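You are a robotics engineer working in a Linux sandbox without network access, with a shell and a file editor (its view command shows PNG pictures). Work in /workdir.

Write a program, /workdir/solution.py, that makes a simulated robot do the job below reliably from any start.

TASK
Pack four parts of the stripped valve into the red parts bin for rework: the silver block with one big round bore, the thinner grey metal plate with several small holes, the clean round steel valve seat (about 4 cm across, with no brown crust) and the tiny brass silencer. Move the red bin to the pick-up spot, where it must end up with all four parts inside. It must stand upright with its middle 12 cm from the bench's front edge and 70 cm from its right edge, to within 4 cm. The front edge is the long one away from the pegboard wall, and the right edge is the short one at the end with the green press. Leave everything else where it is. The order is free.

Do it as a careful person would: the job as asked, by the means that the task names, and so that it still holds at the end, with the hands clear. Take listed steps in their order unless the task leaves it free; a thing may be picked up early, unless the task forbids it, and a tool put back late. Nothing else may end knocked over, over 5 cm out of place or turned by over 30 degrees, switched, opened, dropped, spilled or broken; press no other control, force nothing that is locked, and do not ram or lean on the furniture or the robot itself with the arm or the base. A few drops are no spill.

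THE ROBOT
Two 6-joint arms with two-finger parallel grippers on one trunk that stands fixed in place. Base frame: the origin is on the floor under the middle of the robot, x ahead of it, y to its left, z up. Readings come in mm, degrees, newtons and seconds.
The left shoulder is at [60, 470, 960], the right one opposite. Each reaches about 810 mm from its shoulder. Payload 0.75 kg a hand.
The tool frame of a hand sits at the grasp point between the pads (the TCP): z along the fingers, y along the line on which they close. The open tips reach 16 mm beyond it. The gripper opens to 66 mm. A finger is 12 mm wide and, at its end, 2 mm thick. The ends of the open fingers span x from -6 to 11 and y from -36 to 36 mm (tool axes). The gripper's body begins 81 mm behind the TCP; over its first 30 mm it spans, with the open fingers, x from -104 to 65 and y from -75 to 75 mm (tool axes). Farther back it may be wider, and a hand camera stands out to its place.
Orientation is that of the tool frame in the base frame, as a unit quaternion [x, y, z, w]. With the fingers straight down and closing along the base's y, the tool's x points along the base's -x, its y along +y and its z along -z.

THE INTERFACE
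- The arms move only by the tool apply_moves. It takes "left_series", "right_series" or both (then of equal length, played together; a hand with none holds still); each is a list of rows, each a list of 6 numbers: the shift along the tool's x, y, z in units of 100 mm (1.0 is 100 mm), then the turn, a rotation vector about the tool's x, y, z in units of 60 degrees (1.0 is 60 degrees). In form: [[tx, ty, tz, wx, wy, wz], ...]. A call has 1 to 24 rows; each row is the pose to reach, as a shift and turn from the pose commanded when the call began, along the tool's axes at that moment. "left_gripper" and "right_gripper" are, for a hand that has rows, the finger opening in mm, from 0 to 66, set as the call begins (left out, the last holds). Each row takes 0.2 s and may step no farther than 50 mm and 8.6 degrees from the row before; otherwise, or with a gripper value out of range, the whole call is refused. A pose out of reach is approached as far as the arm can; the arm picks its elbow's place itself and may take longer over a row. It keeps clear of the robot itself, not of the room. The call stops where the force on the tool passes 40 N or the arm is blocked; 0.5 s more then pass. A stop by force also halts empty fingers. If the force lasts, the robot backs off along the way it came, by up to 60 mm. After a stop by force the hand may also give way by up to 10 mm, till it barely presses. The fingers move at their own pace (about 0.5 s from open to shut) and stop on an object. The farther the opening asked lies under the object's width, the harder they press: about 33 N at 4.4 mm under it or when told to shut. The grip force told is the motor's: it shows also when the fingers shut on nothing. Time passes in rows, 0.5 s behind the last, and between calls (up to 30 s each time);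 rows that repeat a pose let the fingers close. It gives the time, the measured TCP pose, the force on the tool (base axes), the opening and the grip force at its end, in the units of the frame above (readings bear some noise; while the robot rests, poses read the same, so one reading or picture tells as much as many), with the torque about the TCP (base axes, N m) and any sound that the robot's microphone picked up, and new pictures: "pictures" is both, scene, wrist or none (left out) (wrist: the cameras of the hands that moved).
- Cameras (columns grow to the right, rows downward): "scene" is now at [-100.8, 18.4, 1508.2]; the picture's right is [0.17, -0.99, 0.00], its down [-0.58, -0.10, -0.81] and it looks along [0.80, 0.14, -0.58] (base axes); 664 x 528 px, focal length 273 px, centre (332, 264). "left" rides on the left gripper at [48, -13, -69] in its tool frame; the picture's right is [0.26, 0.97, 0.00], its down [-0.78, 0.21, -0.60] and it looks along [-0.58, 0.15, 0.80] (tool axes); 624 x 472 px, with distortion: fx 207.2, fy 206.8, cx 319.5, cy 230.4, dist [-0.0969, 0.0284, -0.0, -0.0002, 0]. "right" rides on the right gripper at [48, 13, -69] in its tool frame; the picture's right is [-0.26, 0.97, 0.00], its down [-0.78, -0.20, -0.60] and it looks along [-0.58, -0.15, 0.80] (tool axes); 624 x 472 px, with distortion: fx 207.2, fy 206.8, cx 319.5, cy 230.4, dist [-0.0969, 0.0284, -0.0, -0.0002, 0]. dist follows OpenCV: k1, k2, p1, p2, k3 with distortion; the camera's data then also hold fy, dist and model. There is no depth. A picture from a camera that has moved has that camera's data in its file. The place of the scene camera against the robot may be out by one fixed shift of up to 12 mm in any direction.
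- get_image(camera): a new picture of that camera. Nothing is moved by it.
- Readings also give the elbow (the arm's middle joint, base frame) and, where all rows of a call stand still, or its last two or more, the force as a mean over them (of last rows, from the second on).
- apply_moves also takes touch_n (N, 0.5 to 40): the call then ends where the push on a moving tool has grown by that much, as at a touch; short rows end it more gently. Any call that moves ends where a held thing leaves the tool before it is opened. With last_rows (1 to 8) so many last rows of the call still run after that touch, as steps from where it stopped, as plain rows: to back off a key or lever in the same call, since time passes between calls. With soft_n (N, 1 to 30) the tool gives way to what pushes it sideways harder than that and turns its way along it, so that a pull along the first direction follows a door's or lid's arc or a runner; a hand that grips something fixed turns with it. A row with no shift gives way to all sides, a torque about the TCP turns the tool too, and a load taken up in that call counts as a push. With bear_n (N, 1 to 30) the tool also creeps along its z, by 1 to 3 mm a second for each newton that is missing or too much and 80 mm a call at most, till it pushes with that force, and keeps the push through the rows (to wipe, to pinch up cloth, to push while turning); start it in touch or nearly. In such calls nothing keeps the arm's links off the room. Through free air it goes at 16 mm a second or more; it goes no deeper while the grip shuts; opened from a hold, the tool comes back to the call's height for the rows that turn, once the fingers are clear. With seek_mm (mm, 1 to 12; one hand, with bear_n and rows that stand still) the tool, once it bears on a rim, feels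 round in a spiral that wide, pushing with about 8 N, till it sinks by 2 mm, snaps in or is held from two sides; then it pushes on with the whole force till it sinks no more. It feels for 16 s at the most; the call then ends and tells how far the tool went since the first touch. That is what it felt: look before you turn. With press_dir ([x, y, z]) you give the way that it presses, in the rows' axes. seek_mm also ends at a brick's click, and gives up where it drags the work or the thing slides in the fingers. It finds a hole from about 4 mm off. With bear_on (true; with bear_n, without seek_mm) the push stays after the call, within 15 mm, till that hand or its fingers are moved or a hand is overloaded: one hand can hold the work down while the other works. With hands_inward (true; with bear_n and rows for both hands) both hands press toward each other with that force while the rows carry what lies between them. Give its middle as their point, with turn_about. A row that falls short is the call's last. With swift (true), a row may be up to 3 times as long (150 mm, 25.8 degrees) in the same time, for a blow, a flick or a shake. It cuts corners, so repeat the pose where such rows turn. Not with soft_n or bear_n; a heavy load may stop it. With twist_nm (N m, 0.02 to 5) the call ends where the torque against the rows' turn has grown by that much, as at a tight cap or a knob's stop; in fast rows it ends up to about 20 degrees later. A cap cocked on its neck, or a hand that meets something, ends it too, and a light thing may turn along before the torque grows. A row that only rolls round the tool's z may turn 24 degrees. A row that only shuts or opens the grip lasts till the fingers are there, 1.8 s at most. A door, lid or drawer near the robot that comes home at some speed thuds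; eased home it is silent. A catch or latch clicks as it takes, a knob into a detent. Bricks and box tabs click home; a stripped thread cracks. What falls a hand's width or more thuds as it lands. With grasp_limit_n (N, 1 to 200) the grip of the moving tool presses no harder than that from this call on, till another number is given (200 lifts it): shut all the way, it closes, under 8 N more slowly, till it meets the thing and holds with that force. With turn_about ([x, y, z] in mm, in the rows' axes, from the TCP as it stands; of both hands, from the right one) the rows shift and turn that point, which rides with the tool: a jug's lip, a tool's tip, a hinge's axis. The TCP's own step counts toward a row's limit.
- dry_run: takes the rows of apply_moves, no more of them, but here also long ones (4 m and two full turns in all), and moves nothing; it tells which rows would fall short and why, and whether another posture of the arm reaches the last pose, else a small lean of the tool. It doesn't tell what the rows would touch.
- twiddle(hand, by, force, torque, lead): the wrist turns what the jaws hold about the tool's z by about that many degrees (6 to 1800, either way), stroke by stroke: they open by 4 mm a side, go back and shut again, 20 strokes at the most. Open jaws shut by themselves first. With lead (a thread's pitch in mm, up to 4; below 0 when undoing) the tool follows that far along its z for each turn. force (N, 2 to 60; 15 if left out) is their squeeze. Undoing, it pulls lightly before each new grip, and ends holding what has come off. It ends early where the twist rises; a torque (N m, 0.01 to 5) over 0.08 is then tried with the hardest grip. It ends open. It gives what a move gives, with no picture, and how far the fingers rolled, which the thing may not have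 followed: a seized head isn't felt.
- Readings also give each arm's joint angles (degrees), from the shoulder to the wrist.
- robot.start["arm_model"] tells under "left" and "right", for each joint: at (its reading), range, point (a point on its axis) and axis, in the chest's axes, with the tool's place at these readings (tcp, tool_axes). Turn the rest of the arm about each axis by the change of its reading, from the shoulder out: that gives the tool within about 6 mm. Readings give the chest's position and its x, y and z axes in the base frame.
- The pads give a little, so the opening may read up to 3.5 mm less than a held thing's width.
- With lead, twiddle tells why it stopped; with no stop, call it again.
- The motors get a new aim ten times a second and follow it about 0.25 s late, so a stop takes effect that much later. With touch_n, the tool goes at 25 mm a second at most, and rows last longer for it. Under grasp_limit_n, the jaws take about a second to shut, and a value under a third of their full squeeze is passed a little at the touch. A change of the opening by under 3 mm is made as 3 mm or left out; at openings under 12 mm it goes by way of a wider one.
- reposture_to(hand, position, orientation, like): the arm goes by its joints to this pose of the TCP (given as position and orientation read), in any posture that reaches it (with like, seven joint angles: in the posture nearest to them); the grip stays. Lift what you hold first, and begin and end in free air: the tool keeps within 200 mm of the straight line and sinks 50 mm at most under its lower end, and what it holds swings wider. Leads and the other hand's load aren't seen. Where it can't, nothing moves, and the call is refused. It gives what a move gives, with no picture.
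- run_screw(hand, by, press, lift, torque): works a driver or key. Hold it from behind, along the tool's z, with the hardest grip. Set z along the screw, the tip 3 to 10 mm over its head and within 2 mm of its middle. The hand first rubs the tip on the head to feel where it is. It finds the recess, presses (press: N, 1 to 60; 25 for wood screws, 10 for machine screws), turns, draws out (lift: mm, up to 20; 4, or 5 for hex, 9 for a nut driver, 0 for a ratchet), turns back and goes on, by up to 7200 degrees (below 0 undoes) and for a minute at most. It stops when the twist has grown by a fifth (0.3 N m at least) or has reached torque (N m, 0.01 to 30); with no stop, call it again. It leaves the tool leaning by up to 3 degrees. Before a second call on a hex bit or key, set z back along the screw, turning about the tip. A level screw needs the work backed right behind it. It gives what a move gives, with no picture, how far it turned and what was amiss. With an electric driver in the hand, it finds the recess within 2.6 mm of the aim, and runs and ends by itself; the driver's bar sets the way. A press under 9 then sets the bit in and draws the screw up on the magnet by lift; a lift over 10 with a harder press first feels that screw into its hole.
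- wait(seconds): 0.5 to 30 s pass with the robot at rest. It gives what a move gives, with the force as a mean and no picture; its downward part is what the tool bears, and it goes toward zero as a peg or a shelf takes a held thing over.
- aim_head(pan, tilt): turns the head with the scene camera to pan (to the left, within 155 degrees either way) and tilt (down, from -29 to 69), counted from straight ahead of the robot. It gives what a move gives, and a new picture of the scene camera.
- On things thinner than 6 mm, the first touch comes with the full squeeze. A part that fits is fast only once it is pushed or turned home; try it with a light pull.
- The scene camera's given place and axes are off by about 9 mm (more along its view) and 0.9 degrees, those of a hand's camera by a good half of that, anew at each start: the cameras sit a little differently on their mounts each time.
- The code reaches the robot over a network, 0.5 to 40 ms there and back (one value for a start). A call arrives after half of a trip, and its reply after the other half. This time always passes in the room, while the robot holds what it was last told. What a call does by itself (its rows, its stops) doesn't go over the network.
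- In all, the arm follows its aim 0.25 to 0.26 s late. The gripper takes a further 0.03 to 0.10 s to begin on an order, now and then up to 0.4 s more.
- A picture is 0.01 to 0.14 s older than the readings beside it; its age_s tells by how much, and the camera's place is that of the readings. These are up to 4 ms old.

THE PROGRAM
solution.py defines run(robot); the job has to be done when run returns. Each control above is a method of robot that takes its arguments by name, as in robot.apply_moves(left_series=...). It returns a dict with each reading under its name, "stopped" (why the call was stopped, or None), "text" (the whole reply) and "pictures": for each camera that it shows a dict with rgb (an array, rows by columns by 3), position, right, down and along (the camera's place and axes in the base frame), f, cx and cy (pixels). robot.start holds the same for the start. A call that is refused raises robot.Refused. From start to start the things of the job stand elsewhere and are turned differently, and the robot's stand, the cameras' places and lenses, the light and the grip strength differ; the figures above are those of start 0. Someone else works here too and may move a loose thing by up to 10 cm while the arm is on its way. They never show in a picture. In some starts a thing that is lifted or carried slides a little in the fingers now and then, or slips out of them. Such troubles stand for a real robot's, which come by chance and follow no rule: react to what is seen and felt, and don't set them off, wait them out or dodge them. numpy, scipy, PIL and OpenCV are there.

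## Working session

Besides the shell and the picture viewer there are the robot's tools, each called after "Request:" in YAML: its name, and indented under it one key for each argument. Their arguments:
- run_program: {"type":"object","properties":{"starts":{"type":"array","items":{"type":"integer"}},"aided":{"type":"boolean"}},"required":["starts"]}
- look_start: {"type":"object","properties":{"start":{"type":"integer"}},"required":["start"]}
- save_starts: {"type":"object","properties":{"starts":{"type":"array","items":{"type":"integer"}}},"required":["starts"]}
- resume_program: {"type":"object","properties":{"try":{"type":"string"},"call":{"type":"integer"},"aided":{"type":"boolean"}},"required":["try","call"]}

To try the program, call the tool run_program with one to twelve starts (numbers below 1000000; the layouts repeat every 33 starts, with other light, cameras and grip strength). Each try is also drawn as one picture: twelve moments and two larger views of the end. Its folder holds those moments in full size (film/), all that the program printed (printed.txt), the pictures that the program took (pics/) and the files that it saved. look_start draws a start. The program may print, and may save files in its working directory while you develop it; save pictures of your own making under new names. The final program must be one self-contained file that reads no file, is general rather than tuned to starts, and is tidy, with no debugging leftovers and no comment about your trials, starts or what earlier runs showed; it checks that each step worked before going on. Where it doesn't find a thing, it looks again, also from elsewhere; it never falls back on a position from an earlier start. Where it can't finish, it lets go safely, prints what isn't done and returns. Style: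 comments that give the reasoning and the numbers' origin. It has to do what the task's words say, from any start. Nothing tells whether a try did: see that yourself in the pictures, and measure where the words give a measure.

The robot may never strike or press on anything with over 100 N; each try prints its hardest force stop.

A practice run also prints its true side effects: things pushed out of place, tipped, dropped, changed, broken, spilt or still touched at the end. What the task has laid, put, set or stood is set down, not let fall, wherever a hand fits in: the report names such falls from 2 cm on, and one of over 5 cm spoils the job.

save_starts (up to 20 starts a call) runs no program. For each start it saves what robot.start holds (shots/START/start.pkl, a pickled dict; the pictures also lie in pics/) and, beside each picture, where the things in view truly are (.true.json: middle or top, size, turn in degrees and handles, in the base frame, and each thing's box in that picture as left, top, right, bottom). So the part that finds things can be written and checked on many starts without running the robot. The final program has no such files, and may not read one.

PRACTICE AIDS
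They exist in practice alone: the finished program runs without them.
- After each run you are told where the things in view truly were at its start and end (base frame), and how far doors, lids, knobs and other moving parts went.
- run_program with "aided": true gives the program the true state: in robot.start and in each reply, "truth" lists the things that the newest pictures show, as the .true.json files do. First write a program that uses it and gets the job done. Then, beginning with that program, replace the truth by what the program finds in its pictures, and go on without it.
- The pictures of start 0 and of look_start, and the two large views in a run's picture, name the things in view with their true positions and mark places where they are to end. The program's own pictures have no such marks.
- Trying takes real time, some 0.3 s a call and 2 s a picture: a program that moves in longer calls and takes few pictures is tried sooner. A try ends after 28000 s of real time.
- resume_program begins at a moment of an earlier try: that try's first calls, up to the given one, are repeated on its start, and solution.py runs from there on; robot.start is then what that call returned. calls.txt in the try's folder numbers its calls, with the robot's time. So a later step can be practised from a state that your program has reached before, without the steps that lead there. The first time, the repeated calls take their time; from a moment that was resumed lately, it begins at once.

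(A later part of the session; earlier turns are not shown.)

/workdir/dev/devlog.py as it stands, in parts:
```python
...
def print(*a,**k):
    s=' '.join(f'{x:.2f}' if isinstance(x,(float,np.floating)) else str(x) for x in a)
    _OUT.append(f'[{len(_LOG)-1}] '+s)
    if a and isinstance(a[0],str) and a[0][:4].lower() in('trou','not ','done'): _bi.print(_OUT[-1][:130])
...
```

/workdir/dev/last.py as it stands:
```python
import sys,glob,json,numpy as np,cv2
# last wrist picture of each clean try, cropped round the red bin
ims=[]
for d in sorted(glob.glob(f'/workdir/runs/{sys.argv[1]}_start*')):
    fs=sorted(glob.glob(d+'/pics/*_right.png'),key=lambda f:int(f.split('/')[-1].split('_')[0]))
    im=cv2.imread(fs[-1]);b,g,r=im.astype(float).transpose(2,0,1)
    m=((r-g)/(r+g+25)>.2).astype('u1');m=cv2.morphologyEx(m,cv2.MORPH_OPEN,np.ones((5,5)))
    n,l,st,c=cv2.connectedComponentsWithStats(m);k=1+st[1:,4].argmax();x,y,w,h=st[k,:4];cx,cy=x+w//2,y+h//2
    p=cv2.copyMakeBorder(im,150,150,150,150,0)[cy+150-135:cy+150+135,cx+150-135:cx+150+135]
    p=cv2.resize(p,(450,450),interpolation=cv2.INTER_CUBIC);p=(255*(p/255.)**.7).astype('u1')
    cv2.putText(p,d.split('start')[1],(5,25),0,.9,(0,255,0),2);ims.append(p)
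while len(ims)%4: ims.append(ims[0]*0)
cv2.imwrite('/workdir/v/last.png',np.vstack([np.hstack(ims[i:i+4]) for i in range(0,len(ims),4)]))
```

View /workdir/v/m.png

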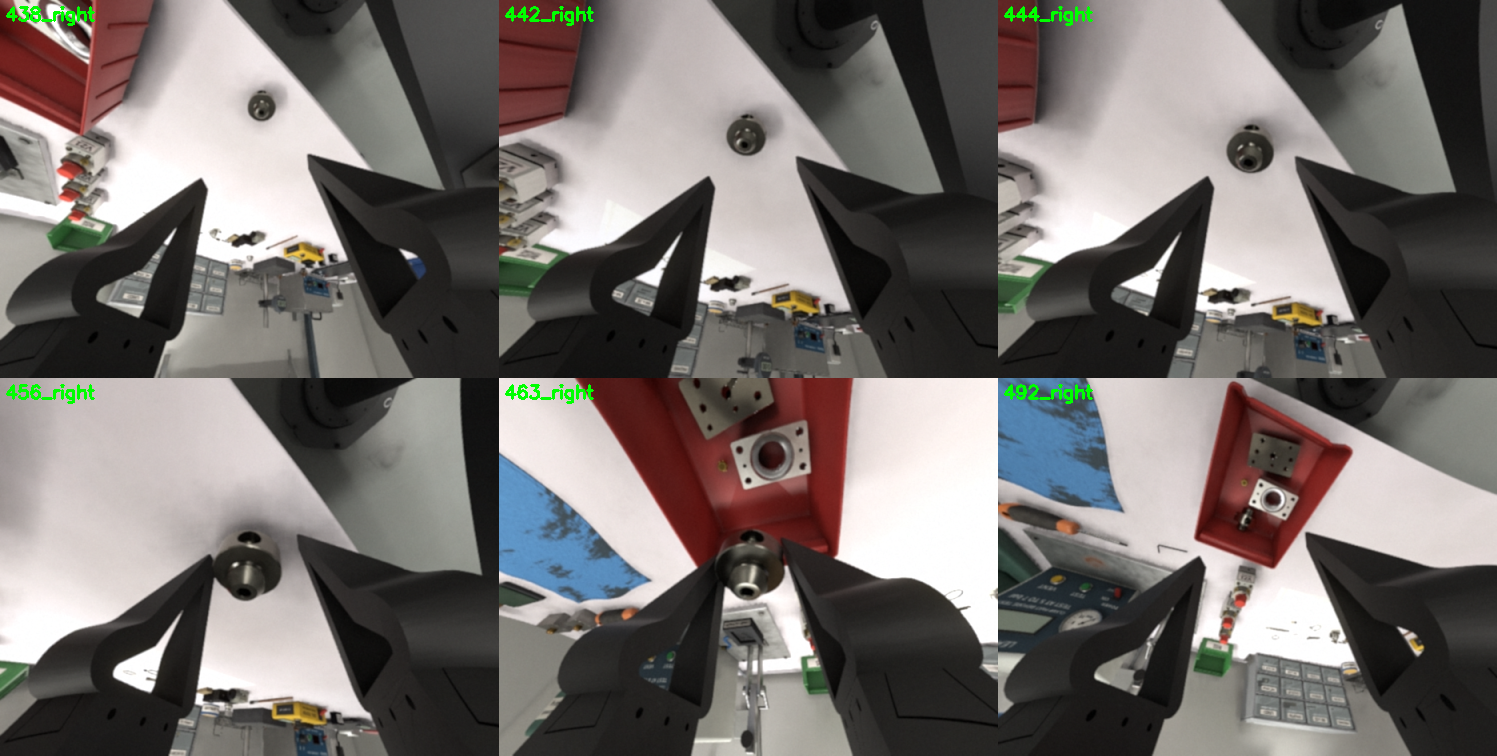

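Request:
run_program:
  starts: [239,240,241,242,243,244,245,246,247,248]

```text
start 239: the program ran to its end; ended at 637 s after 528 calls; force stops 0; side effects: none; picture: runs/030_start239/film.png
truly, at the start (base frame, mm): valve seat middle [422.0, 49.0, 899.0], turned -167.0 degrees; rework bin top [326.0, -168.0, 884.0], turned 160.0 degrees; brass silencer middle [466.0, -165.0, 886.0], turned 19.0 degrees; cylinder block middle [255.0, 167.0, 894.0], turned -30.0 degrees; manifold plate middle [368.0, 165.0, 888.0], turned 11.0 degrees; rework bin middle [326.0, -168.0, 920.0], turned 160.0 degrees; workbench top top [530.0, 50.0, 880.0], turned -90.0 degrees; dust cap middle [505.0, -255.0, 948.0], turned -86.0 degrees; coil tester switch middle [478.0, 425.0, 892.0], turned to -25.0 degrees (shut -25.0, open 25.0); solenoid coil middle [490.0, 525.0, 895.0], turned -80.0 degrees; dispensing valve body middle [504.0, -255.0, 916.0], turned -86.0 degrees; measure button middle [515.0, 355.0, 918.0], slid to -0.0 (shut 0.0, open 3.0); coil tester middle [535.0, 394.0, 902.0], turned -90.0 degrees; solenoid coil middle [545.0, 530.0, 895.0], turned -98.0 degrees; dust cap middle [600.0, -260.0, 948.0], turned -97.0 degrees; dispensing valve body middle [599.0, -260.0, 916.0], turned -97.0 degrees
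truly, at the end (base frame, mm): valve seat middle [302.0, -324.0, 906.0], turned -63.0 degrees; rework bin top [326.0, -302.0, 884.0], turned 176.0 degrees; cylinder block middle [352.0, -310.0, 898.0], turned -92.0 degrees; manifold plate middle [323.0, -260.0, 892.0], turned -87.0 degrees; rework bin middle [326.0, -302.0, 920.0], turned 176.0 degrees; workbench top top [530.0, 50.0, 880.0], turned -90.0 degrees; blue rag middle [329.0, -643.0, 881.0], its own corners [[191.0, -526.0, 881.0], [207.0, -764.0, 881.0], [450.0, -752.0, 881.0], [435.0, -514.0, 882.0]], 100% lying open; test record slip middle [275.0, -816.0, 881.0], its own corners [[225.0, -782.0, 880.0], [225.0, -850.0, 880.0], [325.0, -850.0, 880.0], [325.0, -782.0, 880.0]], 100% lying open; test record slip middle [279.0, -888.0, 881.0], its own corners [[229.0, -854.0, 880.0], [229.0, -922.0, 880.0], [329.0, -922.0, 880.0], [329.0, -854.0, 880.0]], 100% lying open; ink pad middle [385.0, -845.0, 886.0], turned -88.0 degrees; parts scale tare button middle [479.0, 655.0, 899.0], slid to -0.0 (shut 0.0, open 2.0); test record slip middle [275.0, -960.0, 881.0], its own corners [[225.0, -926.0, 880.0], [225.0, -994.0, 881.0], [325.0, -994.0, 880.0], [325.0, -926.0, 880.0]], 100% lying open; stem guide block middle [495.0, -780.0, 895.0], turned -82.0 degrees; rubber stamp middle [390.0, -945.0, 918.0], turned -90.0 degrees; solenoid coil middle [490.0, 525.0, 895.0], turned -80.0 degrees; cross screwdriver middle [505.0, -620.0, 895.0], turned 86.0 degrees
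truly, parts that move: coil tester switch turns from -25 (shut) to 25 (open) degrees: -25 at the start, -25 to -25 on the way, -25 at the end; measure button slides from 0 (shut) to 3 (open) mm: -0 at the start, -0 to -0 on the way, -0 at the end; vice jaw slides from 0 (shut) to 80 (open) mm: 0 at the start, 0 to 0 on the way, 0 at the end; vice screw bar turns from 0 (shut) to 200 (open) degrees: 0 at the start, 0 to 0 on the way, 0 at the end; clamp pad slides from 0 (shut) to 3 (open) mm: -0 at the start, -0 to -0 on the way, -0 at the end; gland nut turns from 0 (shut) to 360 (open) degrees: 0 at the start, 0 to 0 on the way, 0 at the end; parts scale tare button slides from 0 (shut) to 2 (open) mm: -0 at the start, -0 to -0 on the way, -0 at the end; bronze bush slides from 0 (shut) to 10 (open) mm: 0 at the start, 0 to 0 on the way, 0 at the end
Trouble: the silencer is no longer under the hand
Done: the full bin is at the pick-up spot.

start 240: the program ran to its end; ended at 555 s after 459 calls; force stops 0; side effects: none; picture: runs/030_start240/film.png
truly, at the start (base frame, mm): valve seat middle [491.0, 166.0, 899.0], turned 16.0 degrees; rework bin top [379.0, 0.0, 884.0], turned -82.0 degrees; cylinder block middle [341.0, 114.0, 894.0], turned -97.0 degrees; manifold plate middle [401.0, 227.0, 888.0], turned -145.0 degrees; rework bin middle [379.0, 0.0, 920.0], turned -82.0 degrees; workbench top top [580.0, 100.0, 880.0], turned -90.0 degrees; dust cap middle [555.0, -205.0, 948.0], turned -86.0 degrees; dispensing valve body middle [554.0, -205.0, 916.0], turned -86.0 degrees; gland nut middle [603.0, 214.0, 891.0], turned to 0.0 degrees (shut 0.0, open 360.0); coil connector middle [609.0, 237.0, 891.0], turned -88.0 degrees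; grease brush middle [600.0, 335.0, 883.0], turned 2.0 degrees; solenoid valve middle [665.0, 233.0, 891.0], turned -88.0 degrees; dust cap middle [650.0, -210.0, 948.0], turned -97.0 degrees
truly, at the end (base frame, mm): valve seat middle [415.0, -246.0, 903.0], turned -84.0 degrees; rework bin top [363.0, -245.0, 884.0], turned -86.0 degrees; cylinder block middle [367.0, -230.0, 898.0], turned -176.0 degrees; manifold plate middle [317.0, -251.0, 892.0], turned -169.0 degrees; rework bin middle [363.0, -245.0, 920.0], turned -86.0 degrees; workbench top top [580.0, 100.0, 880.0], turned -90.0 degrees; test record slip middle [325.0, -766.0, 881.0], its own corners [[275.0, -732.0, 880.0], [275.0, -800.0, 880.0], [375.0, -800.0, 880.0], [375.0, -732.0, 880.0]], 100% lying open; test record slip middle [329.0, -838.0, 881.0], its own corners [[279.0, -804.0, 880.0], [279.0, -872.0, 880.0], [379.0, -872.0, 880.0], [379.0, -804.0, 880.0]], 100% lying open; blue rag middle [379.0, -593.0, 881.0], its own corners [[241.0, -476.0, 881.0], [257.0, -714.0, 881.0], [500.0, -702.0, 881.0], [485.0, -464.0, 882.0]], 100% lying open; ink pad middle [435.0, -795.0, 886.0], turned -88.0 degrees; test record slip middle [325.0, -910.0, 881.0], its own corners [[275.0, -876.0, 880.0], [275.0, -944.0, 881.0], [375.0, -944.0, 880.0], [375.0, -876.0, 880.0]], 100% lying open; rubber stamp middle [440.0, -895.0, 918.0], turned -90.0 degrees; parts scale tare button middle [529.0, 705.0, 899.0], slid to -0.0 (shut 0.0, open 2.0); stem guide block middle [545.0, -730.0, 895.0], turned -82.0 degrees; solenoid coil middle [540.0, 575.0, 895.0], turned -80.0 degrees; bronze bush middle [540.0, -815.0, 912.0], slid to 0.0 (shut 0.0, open 10.0)
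truly, parts that move: gland nut turns from 0 (shut) to 360 (open) degrees: 0 at the start, 0 to 0 on the way, 0 at the end; vice jaw slides from 0 (shut) to 80 (open) mm: 0 at the start, 0 to 0 on the way, 0 at the end; bronze bush slides from 0 (shut) to 10 (open) mm: 0 at the start, 0 to 0 on the way, 0 at the end; parts scale tare button slides from 0 (shut) to 2 (open) mm: -0 at the start, -0 to -0 on the way, -0 at the end; coil tester switch turns from -25 (shut) to 25 (open) degrees: -25 at the start, -25 to -25 on the way, -25 at the end; tester power switch turns from -25 (shut) to 25 (open) degrees: -25 at the start, -25 to -25 on the way, -25 at the end; clamp pad slides from 0 (shut) to 3 (open) mm: -0 at the start, -0 to -0 on the way, -0 at the end; clamp bar turns from -3 (shut) to 90 (open) degrees: 82 at the start, 82 to 82 on the way, 82 at the end
Trouble: the seat is no longer under the hand
Done: the full bin is at the pick-up spot.

start 241: the program ran to its end; ended at 570 s after 457 calls; force stops 0; side effects: none; picture: runs/030_start241/film.png
truly, at the start (base frame, mm): valve seat middle [450.0, 150.0, 899.0], turned -149.0 degrees; rework bin top [350.0, -70.0, 884.0], turned 77.0 degrees; cylinder block middle [229.0, 149.0, 894.0], turned -175.0 degrees; manifold plate middle [424.0, 215.0, 888.0], turned 83.0 degrees; rework bin middle [350.0, -70.0, 920.0], turned 77.0 degrees; workbench top top [530.0, 100.0, 880.0], turned -90.0 degrees; dust cap middle [505.0, -205.0, 948.0], turned -86.0 degrees; dispensing valve body middle [504.0, -205.0, 916.0], turned -86.0 degrees; dust cap middle [600.0, -210.0, 948.0], turned -97.0 degrees; gland nut middle [553.0, 214.0, 891.0], turned to 0.0 degrees (shut 0.0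, open 360.0); coil connector middle [559.0, 237.0, 891.0], turned -88.0 degrees; dispensing valve body middle [599.0, -210.0, 916.0], turned -97.0 degrees; piston middle [631.0, 121.0, 894.0], turned 96.0 degrees; solenoid valve middle [615.0, 233.0, 891.0], turned -88.0 degrees
truly, at the end (base frame, mm): valve seat middle [285.0, -232.0, 903.0], turned -71.0 degrees; rework bin top [321.0, -249.0, 884.0], turned 77.0 degrees; cylinder block middle [314.0, -266.0, 898.0], turned 162.0 degrees; manifold plate middle [362.0, -259.0, 892.0], turned -12.0 degrees; rework bin middle [321.0, -249.0, 920.0], turned 77.0 degrees; workbench top top [530.0, 100.0, 880.0], turned -90.0 degrees; test record slip middle [275.0, -766.0, 881.0], its own corners [[225.0, -732.0, 880.0], [225.0, -800.0, 880.0], [325.0, -800.0, 880.0], [325.0, -732.0, 880.0]], 100% lying open; blue rag middle [329.0, -593.0, 881.0], its own corners [[191.0, -476.0, 881.0], [207.0, -714.0, 881.0], [450.0, -702.0, 881.0], [435.0, -464.0, 882.0]], 100% lying open; test record slip middle [279.0, -838.0, 881.0], its own corners [[229.0, -804.0, 880.0], [229.0, -872.0, 880.0], [329.0, -872.0, 880.0], [329.0, -804.0, 880.0]], 100% lying open; ink pad middle [385.0, -795.0, 886.0], turned -88.0 degrees; test record slip middle [275.0, -910.0, 881.0], its own corners [[225.0, -876.0, 880.0], [225.0, -944.0, 881.0], [325.0, -944.0, 880.0], [325.0, -876.0, 880.0]], 100% lying open; parts scale tare button middle [479.0, 705.0, 899.0], slid to -0.0 (shut 0.0, open 2.0); rubber stamp middle [390.0, -895.0, 918.0], turned -90.0 degrees; stem guide block middle [495.0, -730.0, 895.0], turned -82.0 degrees; bronze bush middle [490.0, -815.0, 912.0], slid to 0.0 (shut 0.0, open 10.0); solenoid coil middle [490.0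, 575.0, 895.0], turned -80.0 degrees
truly, parts that move: gland nut turns from 0 (shut) to 360 (open) degrees: 0 at the start, 0 to 0 on the way, 0 at the end; vice jaw slides from 0 (shut) to 80 (open) mm: 0 at the start, 0 to 0 on the way, 0 at the end; coil tester switch turns from -25 (shut) to 25 (open) degrees: -25 at the start, -25 to -25 on the way, -25 at the end; bronze bush slides from 0 (shut) to 10 (open) mm: 0 at the start, 0 to 0 on the way, 0 at the end; vice screw bar turns from 0 (shut) to 200 (open) degrees: 0 at the start, 0 to 0 on the way, 0 at the end; parts scale tare button slides from 0 (shut) to 2 (open) mm: -0 at the start, -0 to -0 on the way, -0 at the end; clamp pad slides from 0 (shut) to 3 (open) mm: -0 at the start, -0 to -0 on the way, -0 at the end; clamp bar turns from -3 (shut) to 90 (open) degrees: 82 at the start, 82 to 82 on the way, 82 at the end
Trouble: the bin is no longer under the hand
Done: the full bin is at the pick-up spot.

start 242: the program ran to its end; ended at 516 s after 424 calls; force stops 0; side effects: none; picture: runs/030_start242/film.png
truly, at the start (base frame, mm): valve seat middle [418.0, 77.0, 899.0], turned -61.0 degrees; rework bin top [270.0, 1.0, 884.0], turned -79.0 degrees; brass silencer middle [392.0, -156.0, 886.0], turned -113.0 degrees; cylinder block middle [410.0, 280.0, 894.0], turned -134.0 degrees; manifold plate middle [295.0, 320.0, 888.0], turned -78.0 degrees; rework bin middle [270.0, 1.0, 920.0], turned -79.0 degrees; workbench top top [530.0, 150.0, 880.0], turned -90.0 degrees; dust cap middle [505.0, -155.0, 948.0], turned -86.0 degrees; dispensing valve body middle [504.0, -155.0, 916.0], turned -86.0 degrees; dust cap middle [600.0, -160.0, 948.0], turned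 -97.0 degrees; dispensing valve body middle [599.0, -160.0, 916.0], turned -97.0 degrees; hex key middle [495.0, -320.0, 881.0], turned -85.0 degrees; gland nut middle [553.0, 264.0, 891.0], turned to 0.0 degrees (shut 0.0, open 360.0); coil connector middle [559.0, 287.0, 891.0], turned -88.0 degrees
truly, at the end (base frame, mm): valve seat middle [353.0, -189.0, 903.0], turned -124.0 degrees; rework bin top [313.0, -199.0, 884.0], turned -75.0 degrees; cylinder block middle [311.0, -181.0, 898.0], turned -164.0 degrees; manifold plate middle [273.0, -211.0, 892.0], turned -158.0 degrees; rework bin middle [313.0, -199.0, 920.0], turned -75.0 degrees; workbench top top [530.0, 150.0, 880.0], turned -90.0 degrees; test record slip middle [275.0, -716.0, 881.0], its own corners [[225.0, -682.0, 880.0], [225.0, -750.0, 880.0], [325.0, -750.0, 880.0], [325.0, -682.0, 880.0]], 100% lying open; test record slip middle [279.0, -788.0, 881.0], its own corners [[229.0, -754.0, 880.0], [229.0, -822.0, 880.0], [329.0, -822.0, 880.0], [329.0, -754.0, 880.0]], 100% lying open; blue rag middle [329.0, -543.0, 881.0], its own corners [[191.0, -426.0, 881.0], [207.0, -664.0, 881.0], [450.0, -652.0, 881.0], [435.0, -414.0, 882.0]], 100% lying open; test record slip middle [275.0, -860.0, 881.0], its own corners [[225.0, -826.0, 880.0], [225.0, -894.0, 881.0], [325.0, -894.0, 880.0], [325.0, -826.0, 880.0]], 100% lying open; ink pad middle [385.0, -745.0, 886.0], turned -88.0 degrees; rubber stamp middle [390.0, -845.0, 918.0], turned -90.0 degrees; solenoid coil middle [490.0, 625.0, 895.0], turned -80.0 degrees; stem guide block middle [495.0, -680.0, 895.0], turned -82.0 degrees; stem guide block middle [490.0, -765.0, 895.0], turned -96.0 degrees; coil tester switch middle [478.0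, 525.0, 892.0], turned to -25.0 degrees (shut -25.0, open 25.0)
truly, parts that move: gland nut turns from 0 (shut) to 360 (open) degrees: 0 at the start, 0 to 0 on the way, 0 at the end; vice jaw slides from 0 (shut) to 80 (open) mm: 0 at the start, 0 to 0 on the way, 0 at the end; coil tester switch turns from -25 (shut) to 25 (open) degrees: -25 at the start, -25 to -25 on the way, -25 at the end; clamp pad slides from 0 (shut) to 3 (open) mm: -0 at the start, -0 to -0 on the way, -0 at the end; vice screw bar turns from 0 (shut) to 200 (open) degrees: 0 at the start, 0 to 0 on the way, 0 at the end; parts scale tare button slides from 0 (shut) to 2 (open) mm: -0 at the start, -0 to -0 on the way, -0 at the end; bronze bush slides from 0 (shut) to 10 (open) mm: 0 at the start, 0 to 0 on the way, 0 at the end; measure button slides from 0 (shut) to 3 (open) mm: -0 at the start, -0 to -0 on the way, -0 at the end
Trouble: the silencer is no longer under the hand
Done: the full bin is at the pick-up spot.

start 243: the program ran to its end; ended at 581 s after 456 calls; force stops 0; side effects: none; picture: runs/030_start243/film.png
truly, at the start (base frame, mm): valve seat middle [512.0, 277.0, 899.0], turned 79.0 degrees; rework bin top [439.0, -47.0, 884.0], turned -95.0 degrees; cylinder block middle [317.0, 274.0, 894.0], turned -57.0 degrees; manifold plate middle [381.0, 121.0, 888.0], turned -41.0 degrees; rework bin middle [439.0, -47.0, 920.0], turned -95.0 degrees; workbench top top [580.0, 100.0, 880.0], turned -90.0 degrees; vice jaw middle [260.0, 960.0, 950.0], slid to 0.0 (shut 0.0, open 80.0); dust cap middle [555.0, -205.0, 948.0], turned -86.0 degrees; vice screw bar middle [185.0, 960.0, 926.0], turned to 0.0 degrees (shut 0.0,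 open 200.0); parts scale tare button middle [529.0, 705.0, 899.0], slid to -0.0 (shut 0.0, open 2.0); dispensing valve body middle [554.0, -205.0, 916.0], turned -86.0 degrees; solenoid coil middle [540.0, 575.0, 895.0], turned -80.0 degrees; coil tester switch middle [528.0, 475.0, 892.0], turned to -25.0 degrees (shut -25.0, open 25.0); solenoid coil middle [595.0, 580.0, 895.0], turned -98.0 degrees; dust cap middle [650.0, -210.0, 948.0], turned -97.0 degrees
truly, at the end (base frame, mm): valve seat middle [406.0, -245.0, 903.0], turned -10.0 degrees; rework bin top [364.0, -241.0, 884.0], turned -94.0 degrees; cylinder block middle [369.0, -225.0, 898.0], turned 176.0 degrees; manifold plate middle [318.0, -240.0, 892.0], turned -2.0 degrees; rework bin middle [364.0, -241.0, 920.0], turned -94.0 degrees; workbench top top [580.0, 100.0, 880.0], turned -90.0 degrees; test record slip middle [325.0, -766.0, 881.0], its own corners [[275.0, -732.0, 880.0], [275.0, -800.0, 880.0], [375.0, -800.0, 880.0], [375.0, -732.0, 880.0]], 100% lying open; test record slip middle [329.0, -838.0, 881.0], its own corners [[279.0, -804.0, 880.0], [279.0, -872.0, 880.0], [379.0, -872.0, 880.0], [379.0, -804.0, 880.0]], 100% lying open; blue rag middle [379.0, -593.0, 881.0], its own corners [[241.0, -476.0, 881.0], [257.0, -714.0, 881.0], [500.0, -702.0, 881.0], [485.0, -464.0, 882.0]], 100% lying open; test record slip middle [325.0, -910.0, 881.0], its own corners [[275.0, -876.0, 880.0], [275.0, -944.0, 881.0], [375.0, -944.0, 880.0], [375.0, -876.0, 880.0]], 100% lying open; ink pad middle [435.0, -795.0, 886.0], turned -88.0 degrees; rubber stamp middle [440.0, -895.0, 918.0], turned -90.0 degrees; parts scale tare button middle [529.0, 705.0, 899.0], slid to -0.0 (shut 0.0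, open 2.0); stem guide block middle [545.0, -730.0, 895.0], turned -82.0 degrees; solenoid coil middle [540.0, 575.0, 895.0], turned -80.0 degrees; stem guide block middle [540.0, -815.0, 895.0], turned -96.0 degrees
truly, parts that move: vice jaw slides from 0 (shut) to 80 (open) mm: 0 at the start, 0 to 0 on the way, 0 at the end; vice screw bar turns from 0 (shut) to 200 (open) degrees: 0 at the start, 0 to 0 on the way, 0 at the end; parts scale tare button slides from 0 (shut) to 2 (open) mm: -0 at the start, -0 to -0 on the way, -0 at the end; coil tester switch turns from -25 (shut) to 25 (open) degrees: -25 at the start, -25 to -25 on the way, -25 at the end; gland nut turns from 0 (shut) to 360 (open) degrees: 0 at the start, 0 to 0 on the way, 0 at the end; measure button slides from 0 (shut) to 3 (open) mm: -0 at the start, -0 to -0 on the way, -0 at the end; gauge lifting lever turns from 0 (shut) to 48 (open) degrees: -0 at the start, -0 to -0 on the way, -0 at the end; clamp pad slides from 0 (shut) to 3 (open) mm: -0 at the start, -0 to -0 on the way, -0 at the end
Trouble: the plate is no longer under the hand
Done: the full bin is at the pick-up spot.

start 244: the program ran to its end; ended at 577 s after 460 calls; force stops 0; side effects: none; picture: runs/030_start244/film.png
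truly, at the start (base frame, mm): valve seat middle [536.0, 259.0, 899.0], turned -165.0 degrees; rework bin top [364.0, -40.0, 884.0], turned 158.0 degrees; brass silencer middle [390.0, -273.0, 886.0], turned -106.0 degrees; cylinder block middle [478.0, 184.0, 894.0], turned -168.0 degrees; manifold plate middle [310.0, 265.0, 888.0], turned 16.0 degrees; rework bin middle [364.0, -40.0, 920.0], turned 158.0 degrees; workbench top top [580.0, 100.0, 880.0], turned -90.0 degrees; dust cap middle [555.0, -205.0, 948.0], turned -86.0 degrees; dispensing valve body middle [554.0, -205.0, 916.0], turned -86.0 degrees; gland nut middle [603.0, 214.0, 891.0], turned to 0.0 degrees (shut 0.0, open 360.0); dust cap middle [650.0, -210.0, 948.0], turned -97.0 degrees; coil connector middle [609.0, 237.0, 891.0], turned -88.0 degrees
truly, at the end (base frame, mm): valve seat middle [349.0, -270.0, 903.0], turned -13.0 degrees; cylinder block middle [383.0, -245.0, 898.0], turned 60.0 degrees; manifold plate middle [379.0, -198.0, 892.0], turned -110.0 degrees; rework bin middle [363.0, -240.0, 920.0], turned 159.0 degrees; workbench top top [580.0, 100.0, 880.0], turned -90.0 degrees; test record slip middle [325.0, -766.0, 881.0], its own corners [[275.0, -732.0, 880.0], [275.0, -800.0, 880.0], [375.0, -800.0, 880.0], [375.0, -732.0, 880.0]], 100% lying open; test record slip middle [329.0, -838.0, 881.0], its own corners [[279.0, -804.0, 880.0], [279.0, -872.0, 880.0], [379.0, -872.0, 880.0], [379.0, -804.0, 880.0]], 100% lying open; blue rag middle [379.0, -593.0, 881.0], its own corners [[241.0, -476.0, 881.0], [257.0, -714.0, 881.0], [500.0, -702.0, 881.0], [485.0, -464.0, 882.0]], 100% lying open; test record slip middle [325.0, -910.0, 881.0], its own corners [[275.0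, -876.0, 880.0], [275.0, -944.0, 881.0], [375.0, -944.0, 880.0], [375.0, -876.0, 880.0]], 100% lying open; ink pad middle [435.0, -795.0, 886.0], turned -88.0 degrees; rubber stamp middle [440.0, -895.0, 918.0], turned -90.0 degrees; solenoid coil middle [540.0, 575.0, 895.0], turned -80.0 degrees; stem guide block middle [545.0, -730.0, 895.0], turned -82.0 degrees
truly, parts that move: gland nut turns from 0 (shut) to 360 (open) degrees: 0 at the start, 0 to 0 on the way, 0 at the end; vice jaw slides from 0 (shut) to 80 (open) mm: 0 at the start, 0 to 0 on the way, 0 at the end; parts scale tare button slides from 0 (shut) to 2 (open) mm: -0 at the start, -0 to -0 on the way, -0 at the end; bronze bush slides from 0 (shut) to 10 (open) mm: 0 at the start, 0 to 0 on the way, 0 at the end; coil tester switch turns from -25 (shut) to 25 (open) degrees: -25 at the start, -25 to -25 on the way, -25 at the end; measure button slides from 0 (shut) to 3 (open) mm: -0 at the start, -0 to -0 on the way, -0 at the end; clamp pad slides from 0 (shut) to 3 (open) mm: -0 at the start, -0 to -0 on the way, -0 at the end; vice screw bar turns from 0 (shut) to 200 (open) degrees: 0 at the start, 0 to 0 on the way, 0 at the end
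Trouble: the plate is no longer under the hand
Done: the full bin is at the pick-up spot.

start 245: the program ran to its end; ended at 562 s after 465 calls; force stops 0; side effects: none; picture: runs/030_start245/film.png
truly, at the start (base frame, mm): valve seat middle [420.0, 142.0, 899.0], turned 118.0 degrees; rework bin top [398.0, -51.0, 884.0], turned -35.0 degrees; brass silencer middle [382.0, -178.0, 886.0], turned -151.0 degrees; cylinder block middle [359.0, 233.0, 894.0], turned -161.0 degrees; manifold plate middle [461.0, 342.0, 888.0], turned 109.0 degrees; rework bin middle [398.0, -51.0, 920.0], turned -35.0 degrees; workbench top top [630.0, 100.0, 880.0], turned -90.0 degrees; dust cap middle [605.0, -205.0, 948.0], turned -86.0 degrees; dispensing valve body middle [604.0, -205.0, 916.0], turned -86.0 degrees
truly, at the end (base frame, mm): valve seat middle [441.0, -208.0, 903.0], turned 98.0 degrees; cylinder block middle [404.0, -231.0, 898.0], turned 59.0 degrees; manifold plate middle [397.0, -282.0, 892.0], turned -120.0 degrees; rework bin middle [418.0, -246.0, 920.0], turned -31.0 degrees; workbench top top [630.0, 100.0, 880.0], turned -90.0 degrees; test record slip middle [375.0, -766.0, 881.0], its own corners [[325.0, -732.0, 880.0], [325.0, -800.0, 880.0], [425.0, -800.0, 880.0], [425.0, -732.0, 880.0]], 100% lying open; test record slip middle [379.0, -838.0, 881.0], its own corners [[329.0, -804.0, 880.0], [329.0, -872.0, 880.0], [429.0, -872.0, 880.0], [429.0, -804.0, 880.0]], 100% lying open; blue rag middle [429.0, -593.0, 881.0], its own corners [[291.0, -476.0, 881.0], [307.0, -714.0, 881.0], [550.0, -702.0, 881.0], [535.0, -464.0, 882.0]], 100% lying open; test record slip middle [375.0, -910.0, 881.0], its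 own corners [[325.0, -876.0, 880.0], [325.0, -944.0, 881.0], [425.0, -944.0, 880.0], [425.0, -876.0, 880.0]], 100% lying open; ink pad middle [485.0, -795.0, 886.0], turned -88.0 degrees; rubber stamp middle [490.0, -895.0, 918.0], turned -90.0 degrees
truly, parts that move: vice screw bar turns from 0 (shut) to 200 (open) degrees: 0 at the start, 0 to 0 on the way, 0 at the end; vice jaw slides from 0 (shut) to 80 (open) mm: 0 at the start, 0 to 0 on the way, 0 at the end; parts scale tare button slides from 0 (shut) to 2 (open) mm: -0 at the start, -0 to -0 on the way, -0 at the end; coil tester switch turns from -25 (shut) to 25 (open) degrees: -25 at the start, -25 to -25 on the way, -25 at the end; gland nut turns from 0 (shut) to 360 (open) degrees: 0 at the start, 0 to 0 on the way, 0 at the end; measure button slides from 0 (shut) to 3 (open) mm: -0 at the start, -0 to -0 on the way, -0 at the end; clamp pad slides from 0 (shut) to 3 (open) mm: -0 at the start, -0 to -0 on the way, -0 at the end; clamp bar turns from -3 (shut) to 90 (open) degrees: 82 at the start, 82 to 82 on the way, 82 at the end
Trouble: the bin is no longer under the hand
Done: the full bin is at the pick-up spot.

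start 246: the program ran to its end; ended at 561 s after 448 calls; force stops 0; side effects: none; picture: runs/030_start246/film.png
truly, at the start (base frame, mm): valve seat middle [492.0, 132.0, 899.0], turned -60.0 degrees; rework bin top [336.0, -55.0, 884.0], turned -101.0 degrees; cylinder block middle [413.0, 86.0, 894.0], turned 123.0 degrees; manifold plate middle [435.0, 240.0, 888.0], turned -86.0 degrees; rework bin middle [336.0, -55.0, 920.0], turned -101.0 degrees; workbench top top [580.0, 50.0, 880.0], turned -90.0 degrees; dust cap middle [555.0, -255.0, 948.0], turned -86.0 degrees; dispensing valve body middle [554.0, -255.0, 916.0], turned -86.0 degrees; gland nut middle [603.0, 164.0, 891.0], turned to 0.0 degrees (shut 0.0, open 360.0); coil connector middle [609.0, 187.0, 891.0], turned -88.0 degrees
truly, at the end (base frame, mm): valve seat middle [404.0, -312.0, 906.0], turned 109.0 degrees; rework bin top [361.0, -299.0, 884.0], turned -99.0 degrees; cylinder block middle [370.0, -284.0, 898.0], turned -10.0 degrees; manifold plate middle [321.0, -294.0, 892.0], turned 172.0 degrees; rework bin middle [361.0, -299.0, 920.0], turned -99.0 degrees; workbench top top [580.0, 50.0, 880.0], turned -90.0 degrees; test record slip middle [325.0, -816.0, 881.0], its own corners [[275.0, -782.0, 880.0], [275.0, -850.0, 880.0], [375.0, -850.0, 880.0], [375.0, -782.0, 880.0]], 100% lying open; blue rag middle [379.0, -643.0, 881.0], its own corners [[241.0, -526.0, 881.0], [257.0, -764.0, 881.0], [500.0, -752.0, 881.0], [485.0, -514.0, 882.0]], 100% lying open; test record slip middle [329.0, -888.0, 881.0], its own corners [[279.0, -854.0, 880.0], [279.0, -922.0, 880.0], [379.0, -922.0, 880.0], [379.0, -854.0, 880.0]], 100% lying open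; ink pad middle [435.0, -845.0, 886.0], turned -88.0 degrees; test record slip middle [325.0, -960.0, 881.0], its own corners [[275.0, -926.0, 880.0], [275.0, -994.0, 881.0], [375.0, -994.0, 880.0], [375.0, -926.0, 880.0]], 100% lying open; parts scale tare button middle [529.0, 655.0, 899.0], slid to -0.0 (shut 0.0, open 2.0); rubber stamp middle [440.0, -945.0, 918.0], turned -90.0 degrees; stem guide block middle [545.0, -780.0, 895.0], turned -82.0 degrees; cross screwdriver middle [555.0, -620.0, 895.0], turned 86.0 degrees; solenoid coil middle [540.0, 525.0, 895.0], turned -80.0 degrees
truly, parts that move: gland nut turns from 0 (shut) to 360 (open) degrees: 0 at the start, 0 to 0 on the way, 0 at the end; vice jaw slides from 0 (shut) to 80 (open) mm: 0 at the start, 0 to 0 on the way, 0 at the end; bronze bush slides from 0 (shut) to 10 (open) mm: 0 at the start, 0 to 0 on the way, 0 at the end; parts scale tare button slides from 0 (shut) to 2 (open) mm: -0 at the start, -0 to -0 on the way, -0 at the end; coil tester switch turns from -25 (shut) to 25 (open) degrees: -25 at the start, -25 to -25 on the way, -25 at the end; measure button slides from 0 (shut) to 3 (open) mm: -0 at the start, -0 to -0 on the way, -0 at the end; clamp pad slides from 0 (shut) to 3 (open) mm: -0 at the start, -0 to -0 on the way, -0 at the end; vice screw bar turns from 0 (shut) to 200 (open) degrees: 0 at the start, 0 to 0 on the way, 0 at the end
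Done: the full bin is at the pick-up spot.

start 247: the program ran to its end; ended at 625 s after 507 calls; force stops 0; side effects: none; picture: runs/030_start247/film.png
truly, at the start (base frame, mm): valve seat middle [504.0, 254.0, 899.0], turned 78.0 degrees; rework bin top [319.0, -13.0, 884.0], turned 3.0 degrees; brass silencer middle [325.0, -153.0, 886.0], turned -72.0 degrees; cylinder block middle [434.0, 204.0, 894.0], turned -100.0 degrees; manifold plate middle [449.0, 330.0, 888.0], turned -151.0 degrees; rework bin middle [319.0, -13.0, 920.0], turned 3.0 degrees; workbench top top [580.0, 100.0, 880.0], turned -90.0 degrees; dust cap middle [555.0, -205.0, 948.0], turned -86.0 degrees; dispensing valve body middle [554.0, -205.0, 916.0], turned -86.0 degrees; gland nut middle [603.0, 214.0, 891.0], turned to 0.0 degrees (shut 0.0, open 360.0); coil connector middle [609.0, 237.0, 891.0], turned -88.0 degrees
truly, at the end (base frame, mm): valve seat middle [375.0, -199.0, 903.0], turned 120.0 degrees; cylinder block middle [350.0, -239.0, 898.0], turned 90.0 degrees; manifold plate middle [374.0, -287.0, 892.0], turned -80.0 degrees; rework bin middle [369.0, -241.0, 920.0], turned 2.0 degrees; workbench top top [580.0, 100.0, 880.0], turned -90.0 degrees; test record slip middle [325.0, -766.0, 881.0], its own corners [[275.0, -732.0, 880.0], [275.0, -800.0, 880.0], [375.0, -800.0, 880.0], [375.0, -732.0, 880.0]], 100% lying open; test record slip middle [329.0, -838.0, 881.0], its own corners [[279.0, -804.0, 880.0], [279.0, -872.0, 880.0], [379.0, -872.0, 880.0], [379.0, -804.0, 880.0]], 100% lying open; blue rag middle [379.0, -593.0, 881.0], its own corners [[241.0, -476.0, 881.0], [257.0, -714.0, 881.0], [500.0, -702.0, 881.0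], [485.0, -464.0, 882.0]], 100% lying open; test record slip middle [325.0, -910.0, 881.0], its own corners [[275.0, -876.0, 880.0], [275.0, -944.0, 881.0], [375.0, -944.0, 880.0], [375.0, -876.0, 880.0]], 100% lying open; ink pad middle [435.0, -795.0, 886.0], turned -88.0 degrees; rubber stamp middle [440.0, -895.0, 918.0], turned -90.0 degrees; solenoid coil middle [540.0, 575.0, 895.0], turned -80.0 degrees; stem guide block middle [545.0, -730.0, 895.0], turned -82.0 degrees; stem guide block middle [540.0, -815.0, 895.0], turned -96.0 degrees
truly, parts that move: gland nut turns from 0 (shut) to 360 (open) degrees: 0 at the start, 0 to 0 on the way, 0 at the end; vice jaw slides from 0 (shut) to 80 (open) mm: 0 at the start, 0 to 0 on the way, 0 at the end; vice screw bar turns from 0 (shut) to 200 (open) degrees: 0 at the start, 0 to 0 on the way, 0 at the end; bronze bush slides from 0 (shut) to 10 (open) mm: 0 at the start, 0 to 0 on the way, 0 at the end; coil tester switch turns from -25 (shut) to 25 (open) degrees: -25 at the start, -25 to -25 on the way, -25 at the end; measure button slides from 0 (shut) to 3 (open) mm: -0 at the start, -0 to -0 on the way, -0 at the end; parts scale tare button slides from 0 (shut) to 2 (open) mm: -0 at the start, -0 to -0 on the way, -0 at the end; clamp pad slides from 0 (shut) to 3 (open) mm: -0 at the start, -0 to -0 on the way, -0 at the end
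Trouble: stopped in row 3 (right hand): the held thing left the tool; the commanded pose is now the measured one
Trouble: stopped in row 4 (right hand): the held thing left the tool; the commanded pose is now the measured one
Trouble: stopped in row 5 (left hand): the held thing left the tool; the commanded pose is now the measured one
Done: the full bin is at the pick-up spot.

start 248: the program ran to its end; ended at 501 s after 398 calls; force stops 0; side effects: none; picture: runs/030_start248/film.png
truly, at the start (base frame, mm): valve seat middle [499.0, 112.0, 899.0], turned 53.0 degrees; rework bin top [367.0, -7.0, 884.0], turned -171.0 degrees; cylinder block middle [420.0, 149.0, 894.0], turned -168.0 degrees; manifold plate middle [351.0, 281.0, 888.0], turned 135.0 degrees; rework bin middle [367.0, -7.0, 920.0], turned -171.0 degrees; workbench top top [580.0, 100.0, 880.0], turned -90.0 degrees; vice jaw middle [260.0, 960.0, 950.0], slid to 0.0 (shut 0.0, open 80.0); dust cap middle [555.0, -205.0, 948.0], turned -86.0 degrees; vice screw bar middle [185.0, 960.0, 926.0], turned to 0.0 degrees (shut 0.0, open 200.0); parts scale tare button middle [529.0, 705.0, 899.0], slid to -0.0 (shut 0.0, open 2.0); dispensing valve body middle [554.0, -205.0, 916.0], turned -86.0 degrees; solenoid coil middle [540.0, 575.0, 895.0], turned -80.0 degrees; solenoid coil middle [595.0, 580.0, 895.0], turned -98.0 degrees; dust cap middle [650.0, -210.0, 948.0], turned -97.0 degrees
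truly, at the end (base frame, mm): valve seat middle [376.0, -281.0, 903.0], turned -109.0 degrees; rework bin top [373.0, -239.0, 884.0], turned -168.0 degrees; cylinder block middle [392.0, -240.0, 898.0], turned 103.0 degrees; manifold plate middle [362.0, -196.0, 892.0], turned -73.0 degrees; rework bin middle [373.0, -239.0, 920.0], turned -168.0 degrees; workbench top top [580.0, 100.0, 880.0], turned -90.0 degrees; test record slip middle [325.0, -766.0, 881.0], its own corners [[275.0, -732.0, 880.0], [275.0, -800.0, 880.0], [375.0, -800.0, 880.0], [375.0, -732.0, 880.0]], 100% lying open; test record slip middle [329.0, -838.0, 881.0], its own corners [[279.0, -804.0, 880.0], [279.0, -872.0, 880.0], [379.0, -872.0, 880.0], [379.0, -804.0, 880.0]], 100% lying open; blue rag middle [379.0, -593.0, 881.0], its own corners [[241.0, -476.0, 881.0], [257.0, -714.0, 881.0], [500.0, -702.0, 881.0], [485.0, -465.0, 882.0]], 100% lying open; test record slip middle [325.0, -910.0, 881.0], its own corners [[275.0, -876.0, 880.0], [275.0, -944.0, 881.0], [375.0, -944.0, 880.0], [375.0, -876.0, 880.0]], 100% lying open; ink pad middle [435.0, -795.0, 886.0], turned -88.0 degrees; rubber stamp middle [440.0, -895.0, 918.0], turned -90.0 degrees; stem guide block middle [545.0, -730.0, 895.0], turned -82.0 degrees; solenoid coil middle [540.0, 575.0, 895.0], turned -80.0 degrees; bronze bush middle [540.0, -815.0, 912.0], slid to 0.0 (shut 0.0, open 10.0)
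truly, parts that move: vice jaw slides from 0 (shut) to 80 (open) mm: 0 at the start, 0 to 0 on the way, 0 at the end; vice screw bar turns from 0 (shut) to 200 (open) degrees: 0 at the start, 0 to 0 on the way, 0 at the end; parts scale tare button slides from 0 (shut) to 2 (open) mm: -0 at the start, -0 to -0 on the way, -0 at the end; bronze bush slides from 0 (shut) to 10 (open) mm: 0 at the start, 0 to 0 on the way, 0 at the end; coil tester switch turns from -25 (shut) to 25 (open) degrees: -25 at the start, -25 to -25 on the way, -25 at the end; gland nut turns from 0 (shut) to 360 (open) degrees: 0 at the start, 0 to 0 on the way, 0 at the end; measure button slides from 0 (shut) to 3 (open) mm: -0 at the start, -0 to -0 on the way, -0 at the end; clamp pad slides from 0 (shut) to 3 (open) mm: -0 at the start, -0 to -0 on the way, -0 at the end
Trouble: stopped in row 5 (left hand): the held thing left the tool; the commanded pose is now the measured one
Done: the full bin is at the pick-up spot.
```

```bash
cd /workdir && python dev/last.py 030 && python - <<'E'
import numpy as np
d={239:((530,50),(326,-302)),240:((580,100),(363,-245)),241:((530,100),(321,-249)),242:((530,150),(313,-199)),243:((580,100),(364,-241)),244:((580,100),(363,-240)),245:((630,100),(418,-246)),246:((580,50),(361,-299)),247:((580,100),(369,-241)),248:((580,100),(373,-239))}
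print({s:round(float(np.hypot(b[0]-210-p[0],b[1]-350-p[1])),1) for s,(b,p) in d.items()})
E
echo "slips:"; grep -l "left the tool\|slipped out" runs/02[89]_*/printed.txt runs/030_*/printed.txt | tr '\n' ' '; echo; echo "moved:"; grep -l "no longer under" runs/02[89]_*/printed.txt runs/030_*/printed.txt | wc -l; cmp solution.py dev/clean_v2.py && cmp solution.py runs/030_start248/solution.py && echo same; grep -n "^import\|^from\|open(" solution.py; grep -n -i "start\b\|trial\|debug\|practice" solution.py
```

```text
{239: 6.3, 240: 8.6, 241: 1.4, 242: 7.1, 243: 10.8, 244: 12.2, 245: 4.5, 246: 9.1, 247: 9.1, 248: 11.4}
slips:
runs/028_start216/printed.txt runs/028_start222/printed.txt runs/028_start225/printed.txt runs/029_start228/printed.txt runs/029_start229/printed.txt runs/029_start235/printed.txt runs/029_start236/printed.txt runs/030_start247/printed.txt runs/030_start248/printed.txt 
moved:
15
same
12:from collections import namedtuple
13:from copy import copy, deepcopy
14:from functools import lru_cache
15:from itertools import product
17:import cv2
18:import numpy as np
19:from scipy import ndimage, optimize
20:from scipy.spatial.transform import Rotation
218:        return np.array([r * across + np.maximum(start * along, end * along) for r, start, end in self.cylinders])
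243:def line(start, end, normal, count, dark):
244:    points = np.linspace(start, end, 2 * count + 1)[1::2]
515:    trials = []
519:        trials.append((cover.max(), np.r_[points.reshape(-1, 3)[cover.argmax()], yaw]))
520:    rough = max(trials, key=lambda trial: trial[0])[1]
591:        for start, end in finger_outline(side, opening)[[[0, 1], [1, 2], [3, 4]]]:
592:            normal = side * np.cross(end - start, start - eye)
593:            edges.append(line(start, end, normal / np.linalg.norm(normal), 10, True))
599:def find_edge(view, start, end, inward, nearest, farthest, contrast, swing, gap=4):
605:    points = np.linspace(start, end, 70)[:, None] + offsets[:, None] * inward
632:            start, end, pixels = find_edge(view, (0, 550, BENCH_Z), (0, -850, BENCH_Z), X, 100, 430, 0.3, 60)
634:            start, end, pixels = find_edge(view, start, end, X, 10, 40, 0.06, 6)
689:        self.robot, self.readings = robot, dict(robot.start)
701:    # Lengths from robot.start["arm_model"]: the upper arm runs 300 mm up and 60 mm forward.
```

View /workdir/v/last.png

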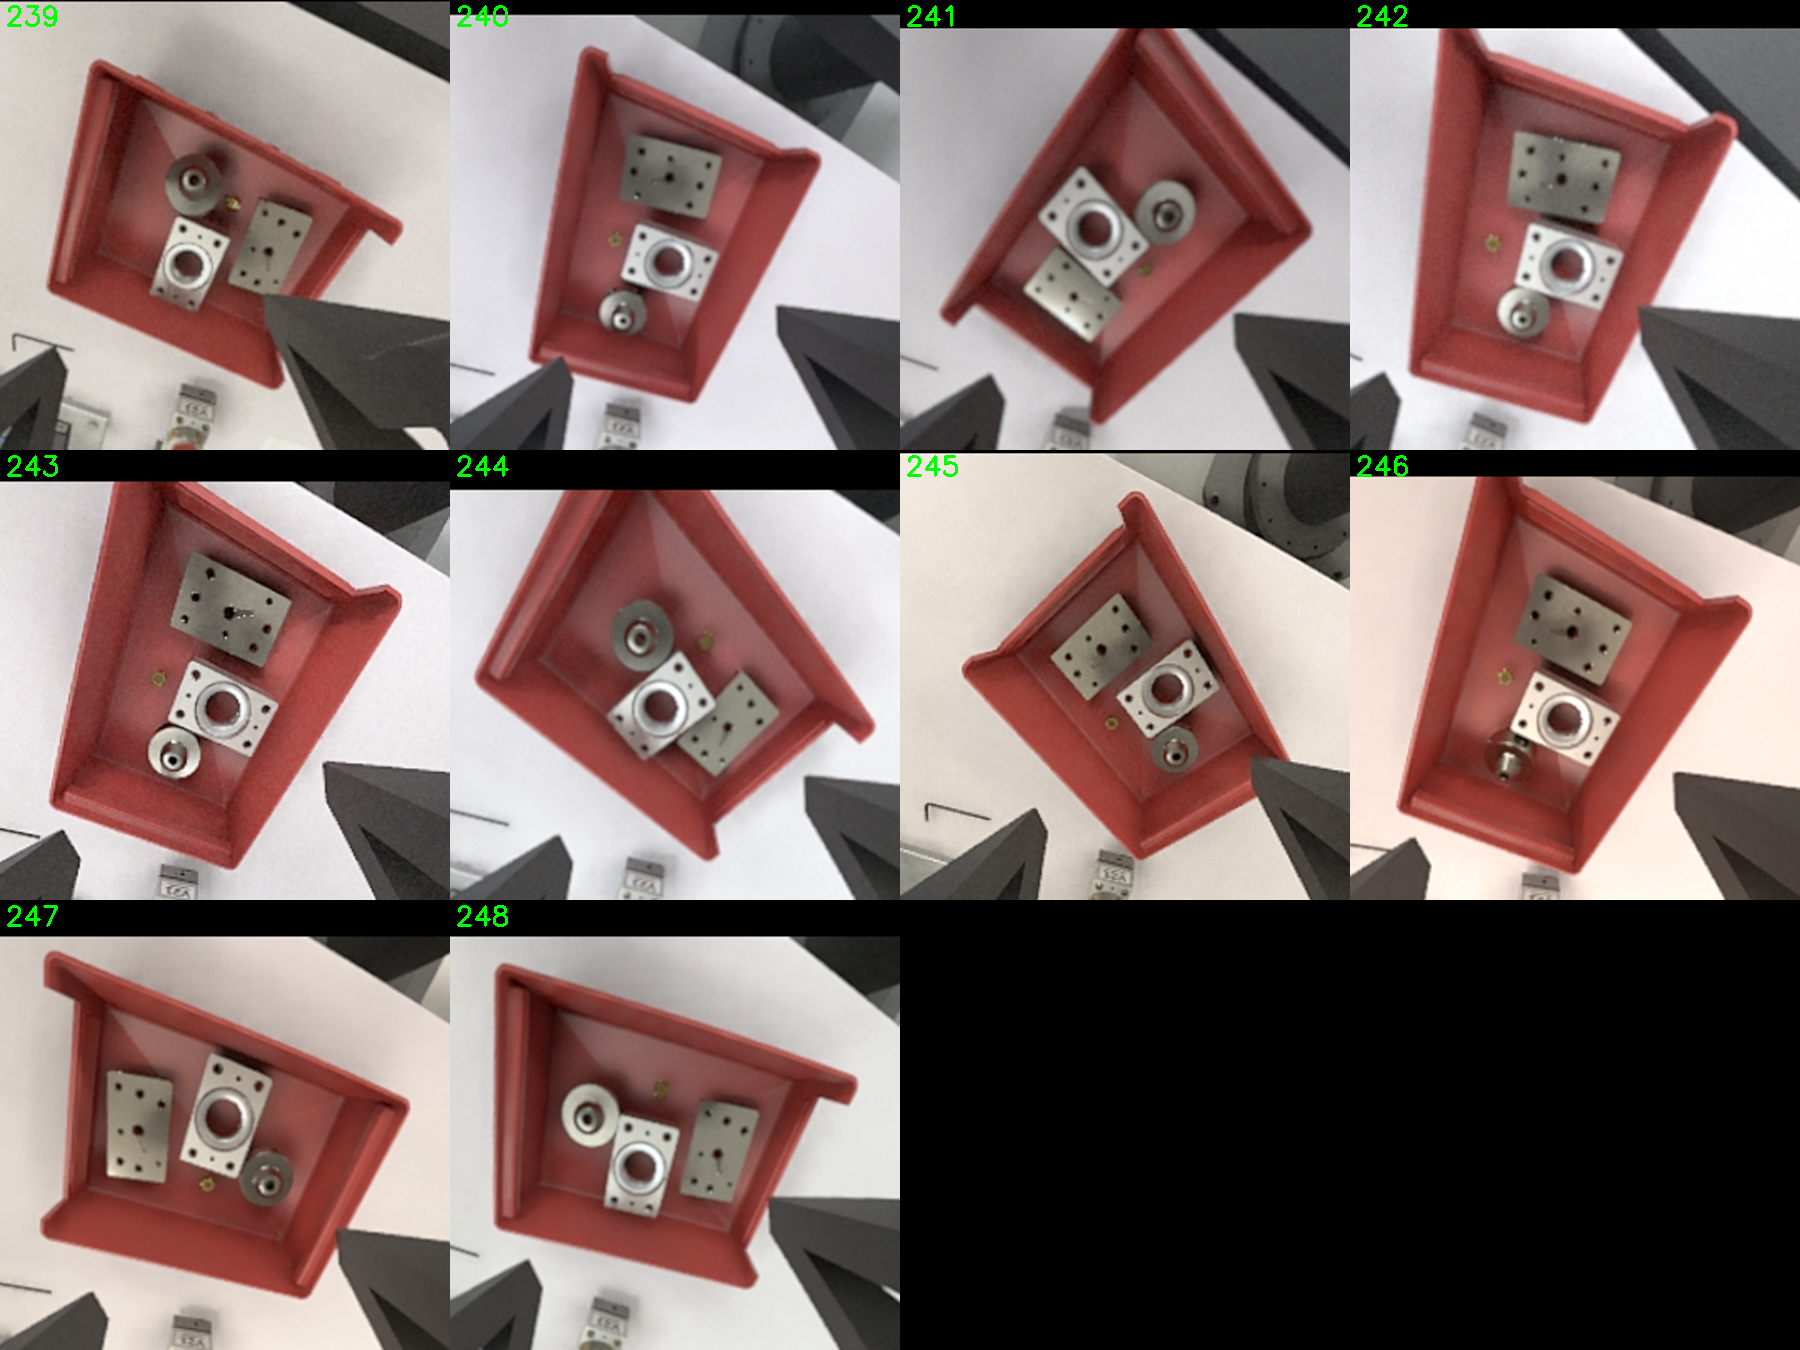

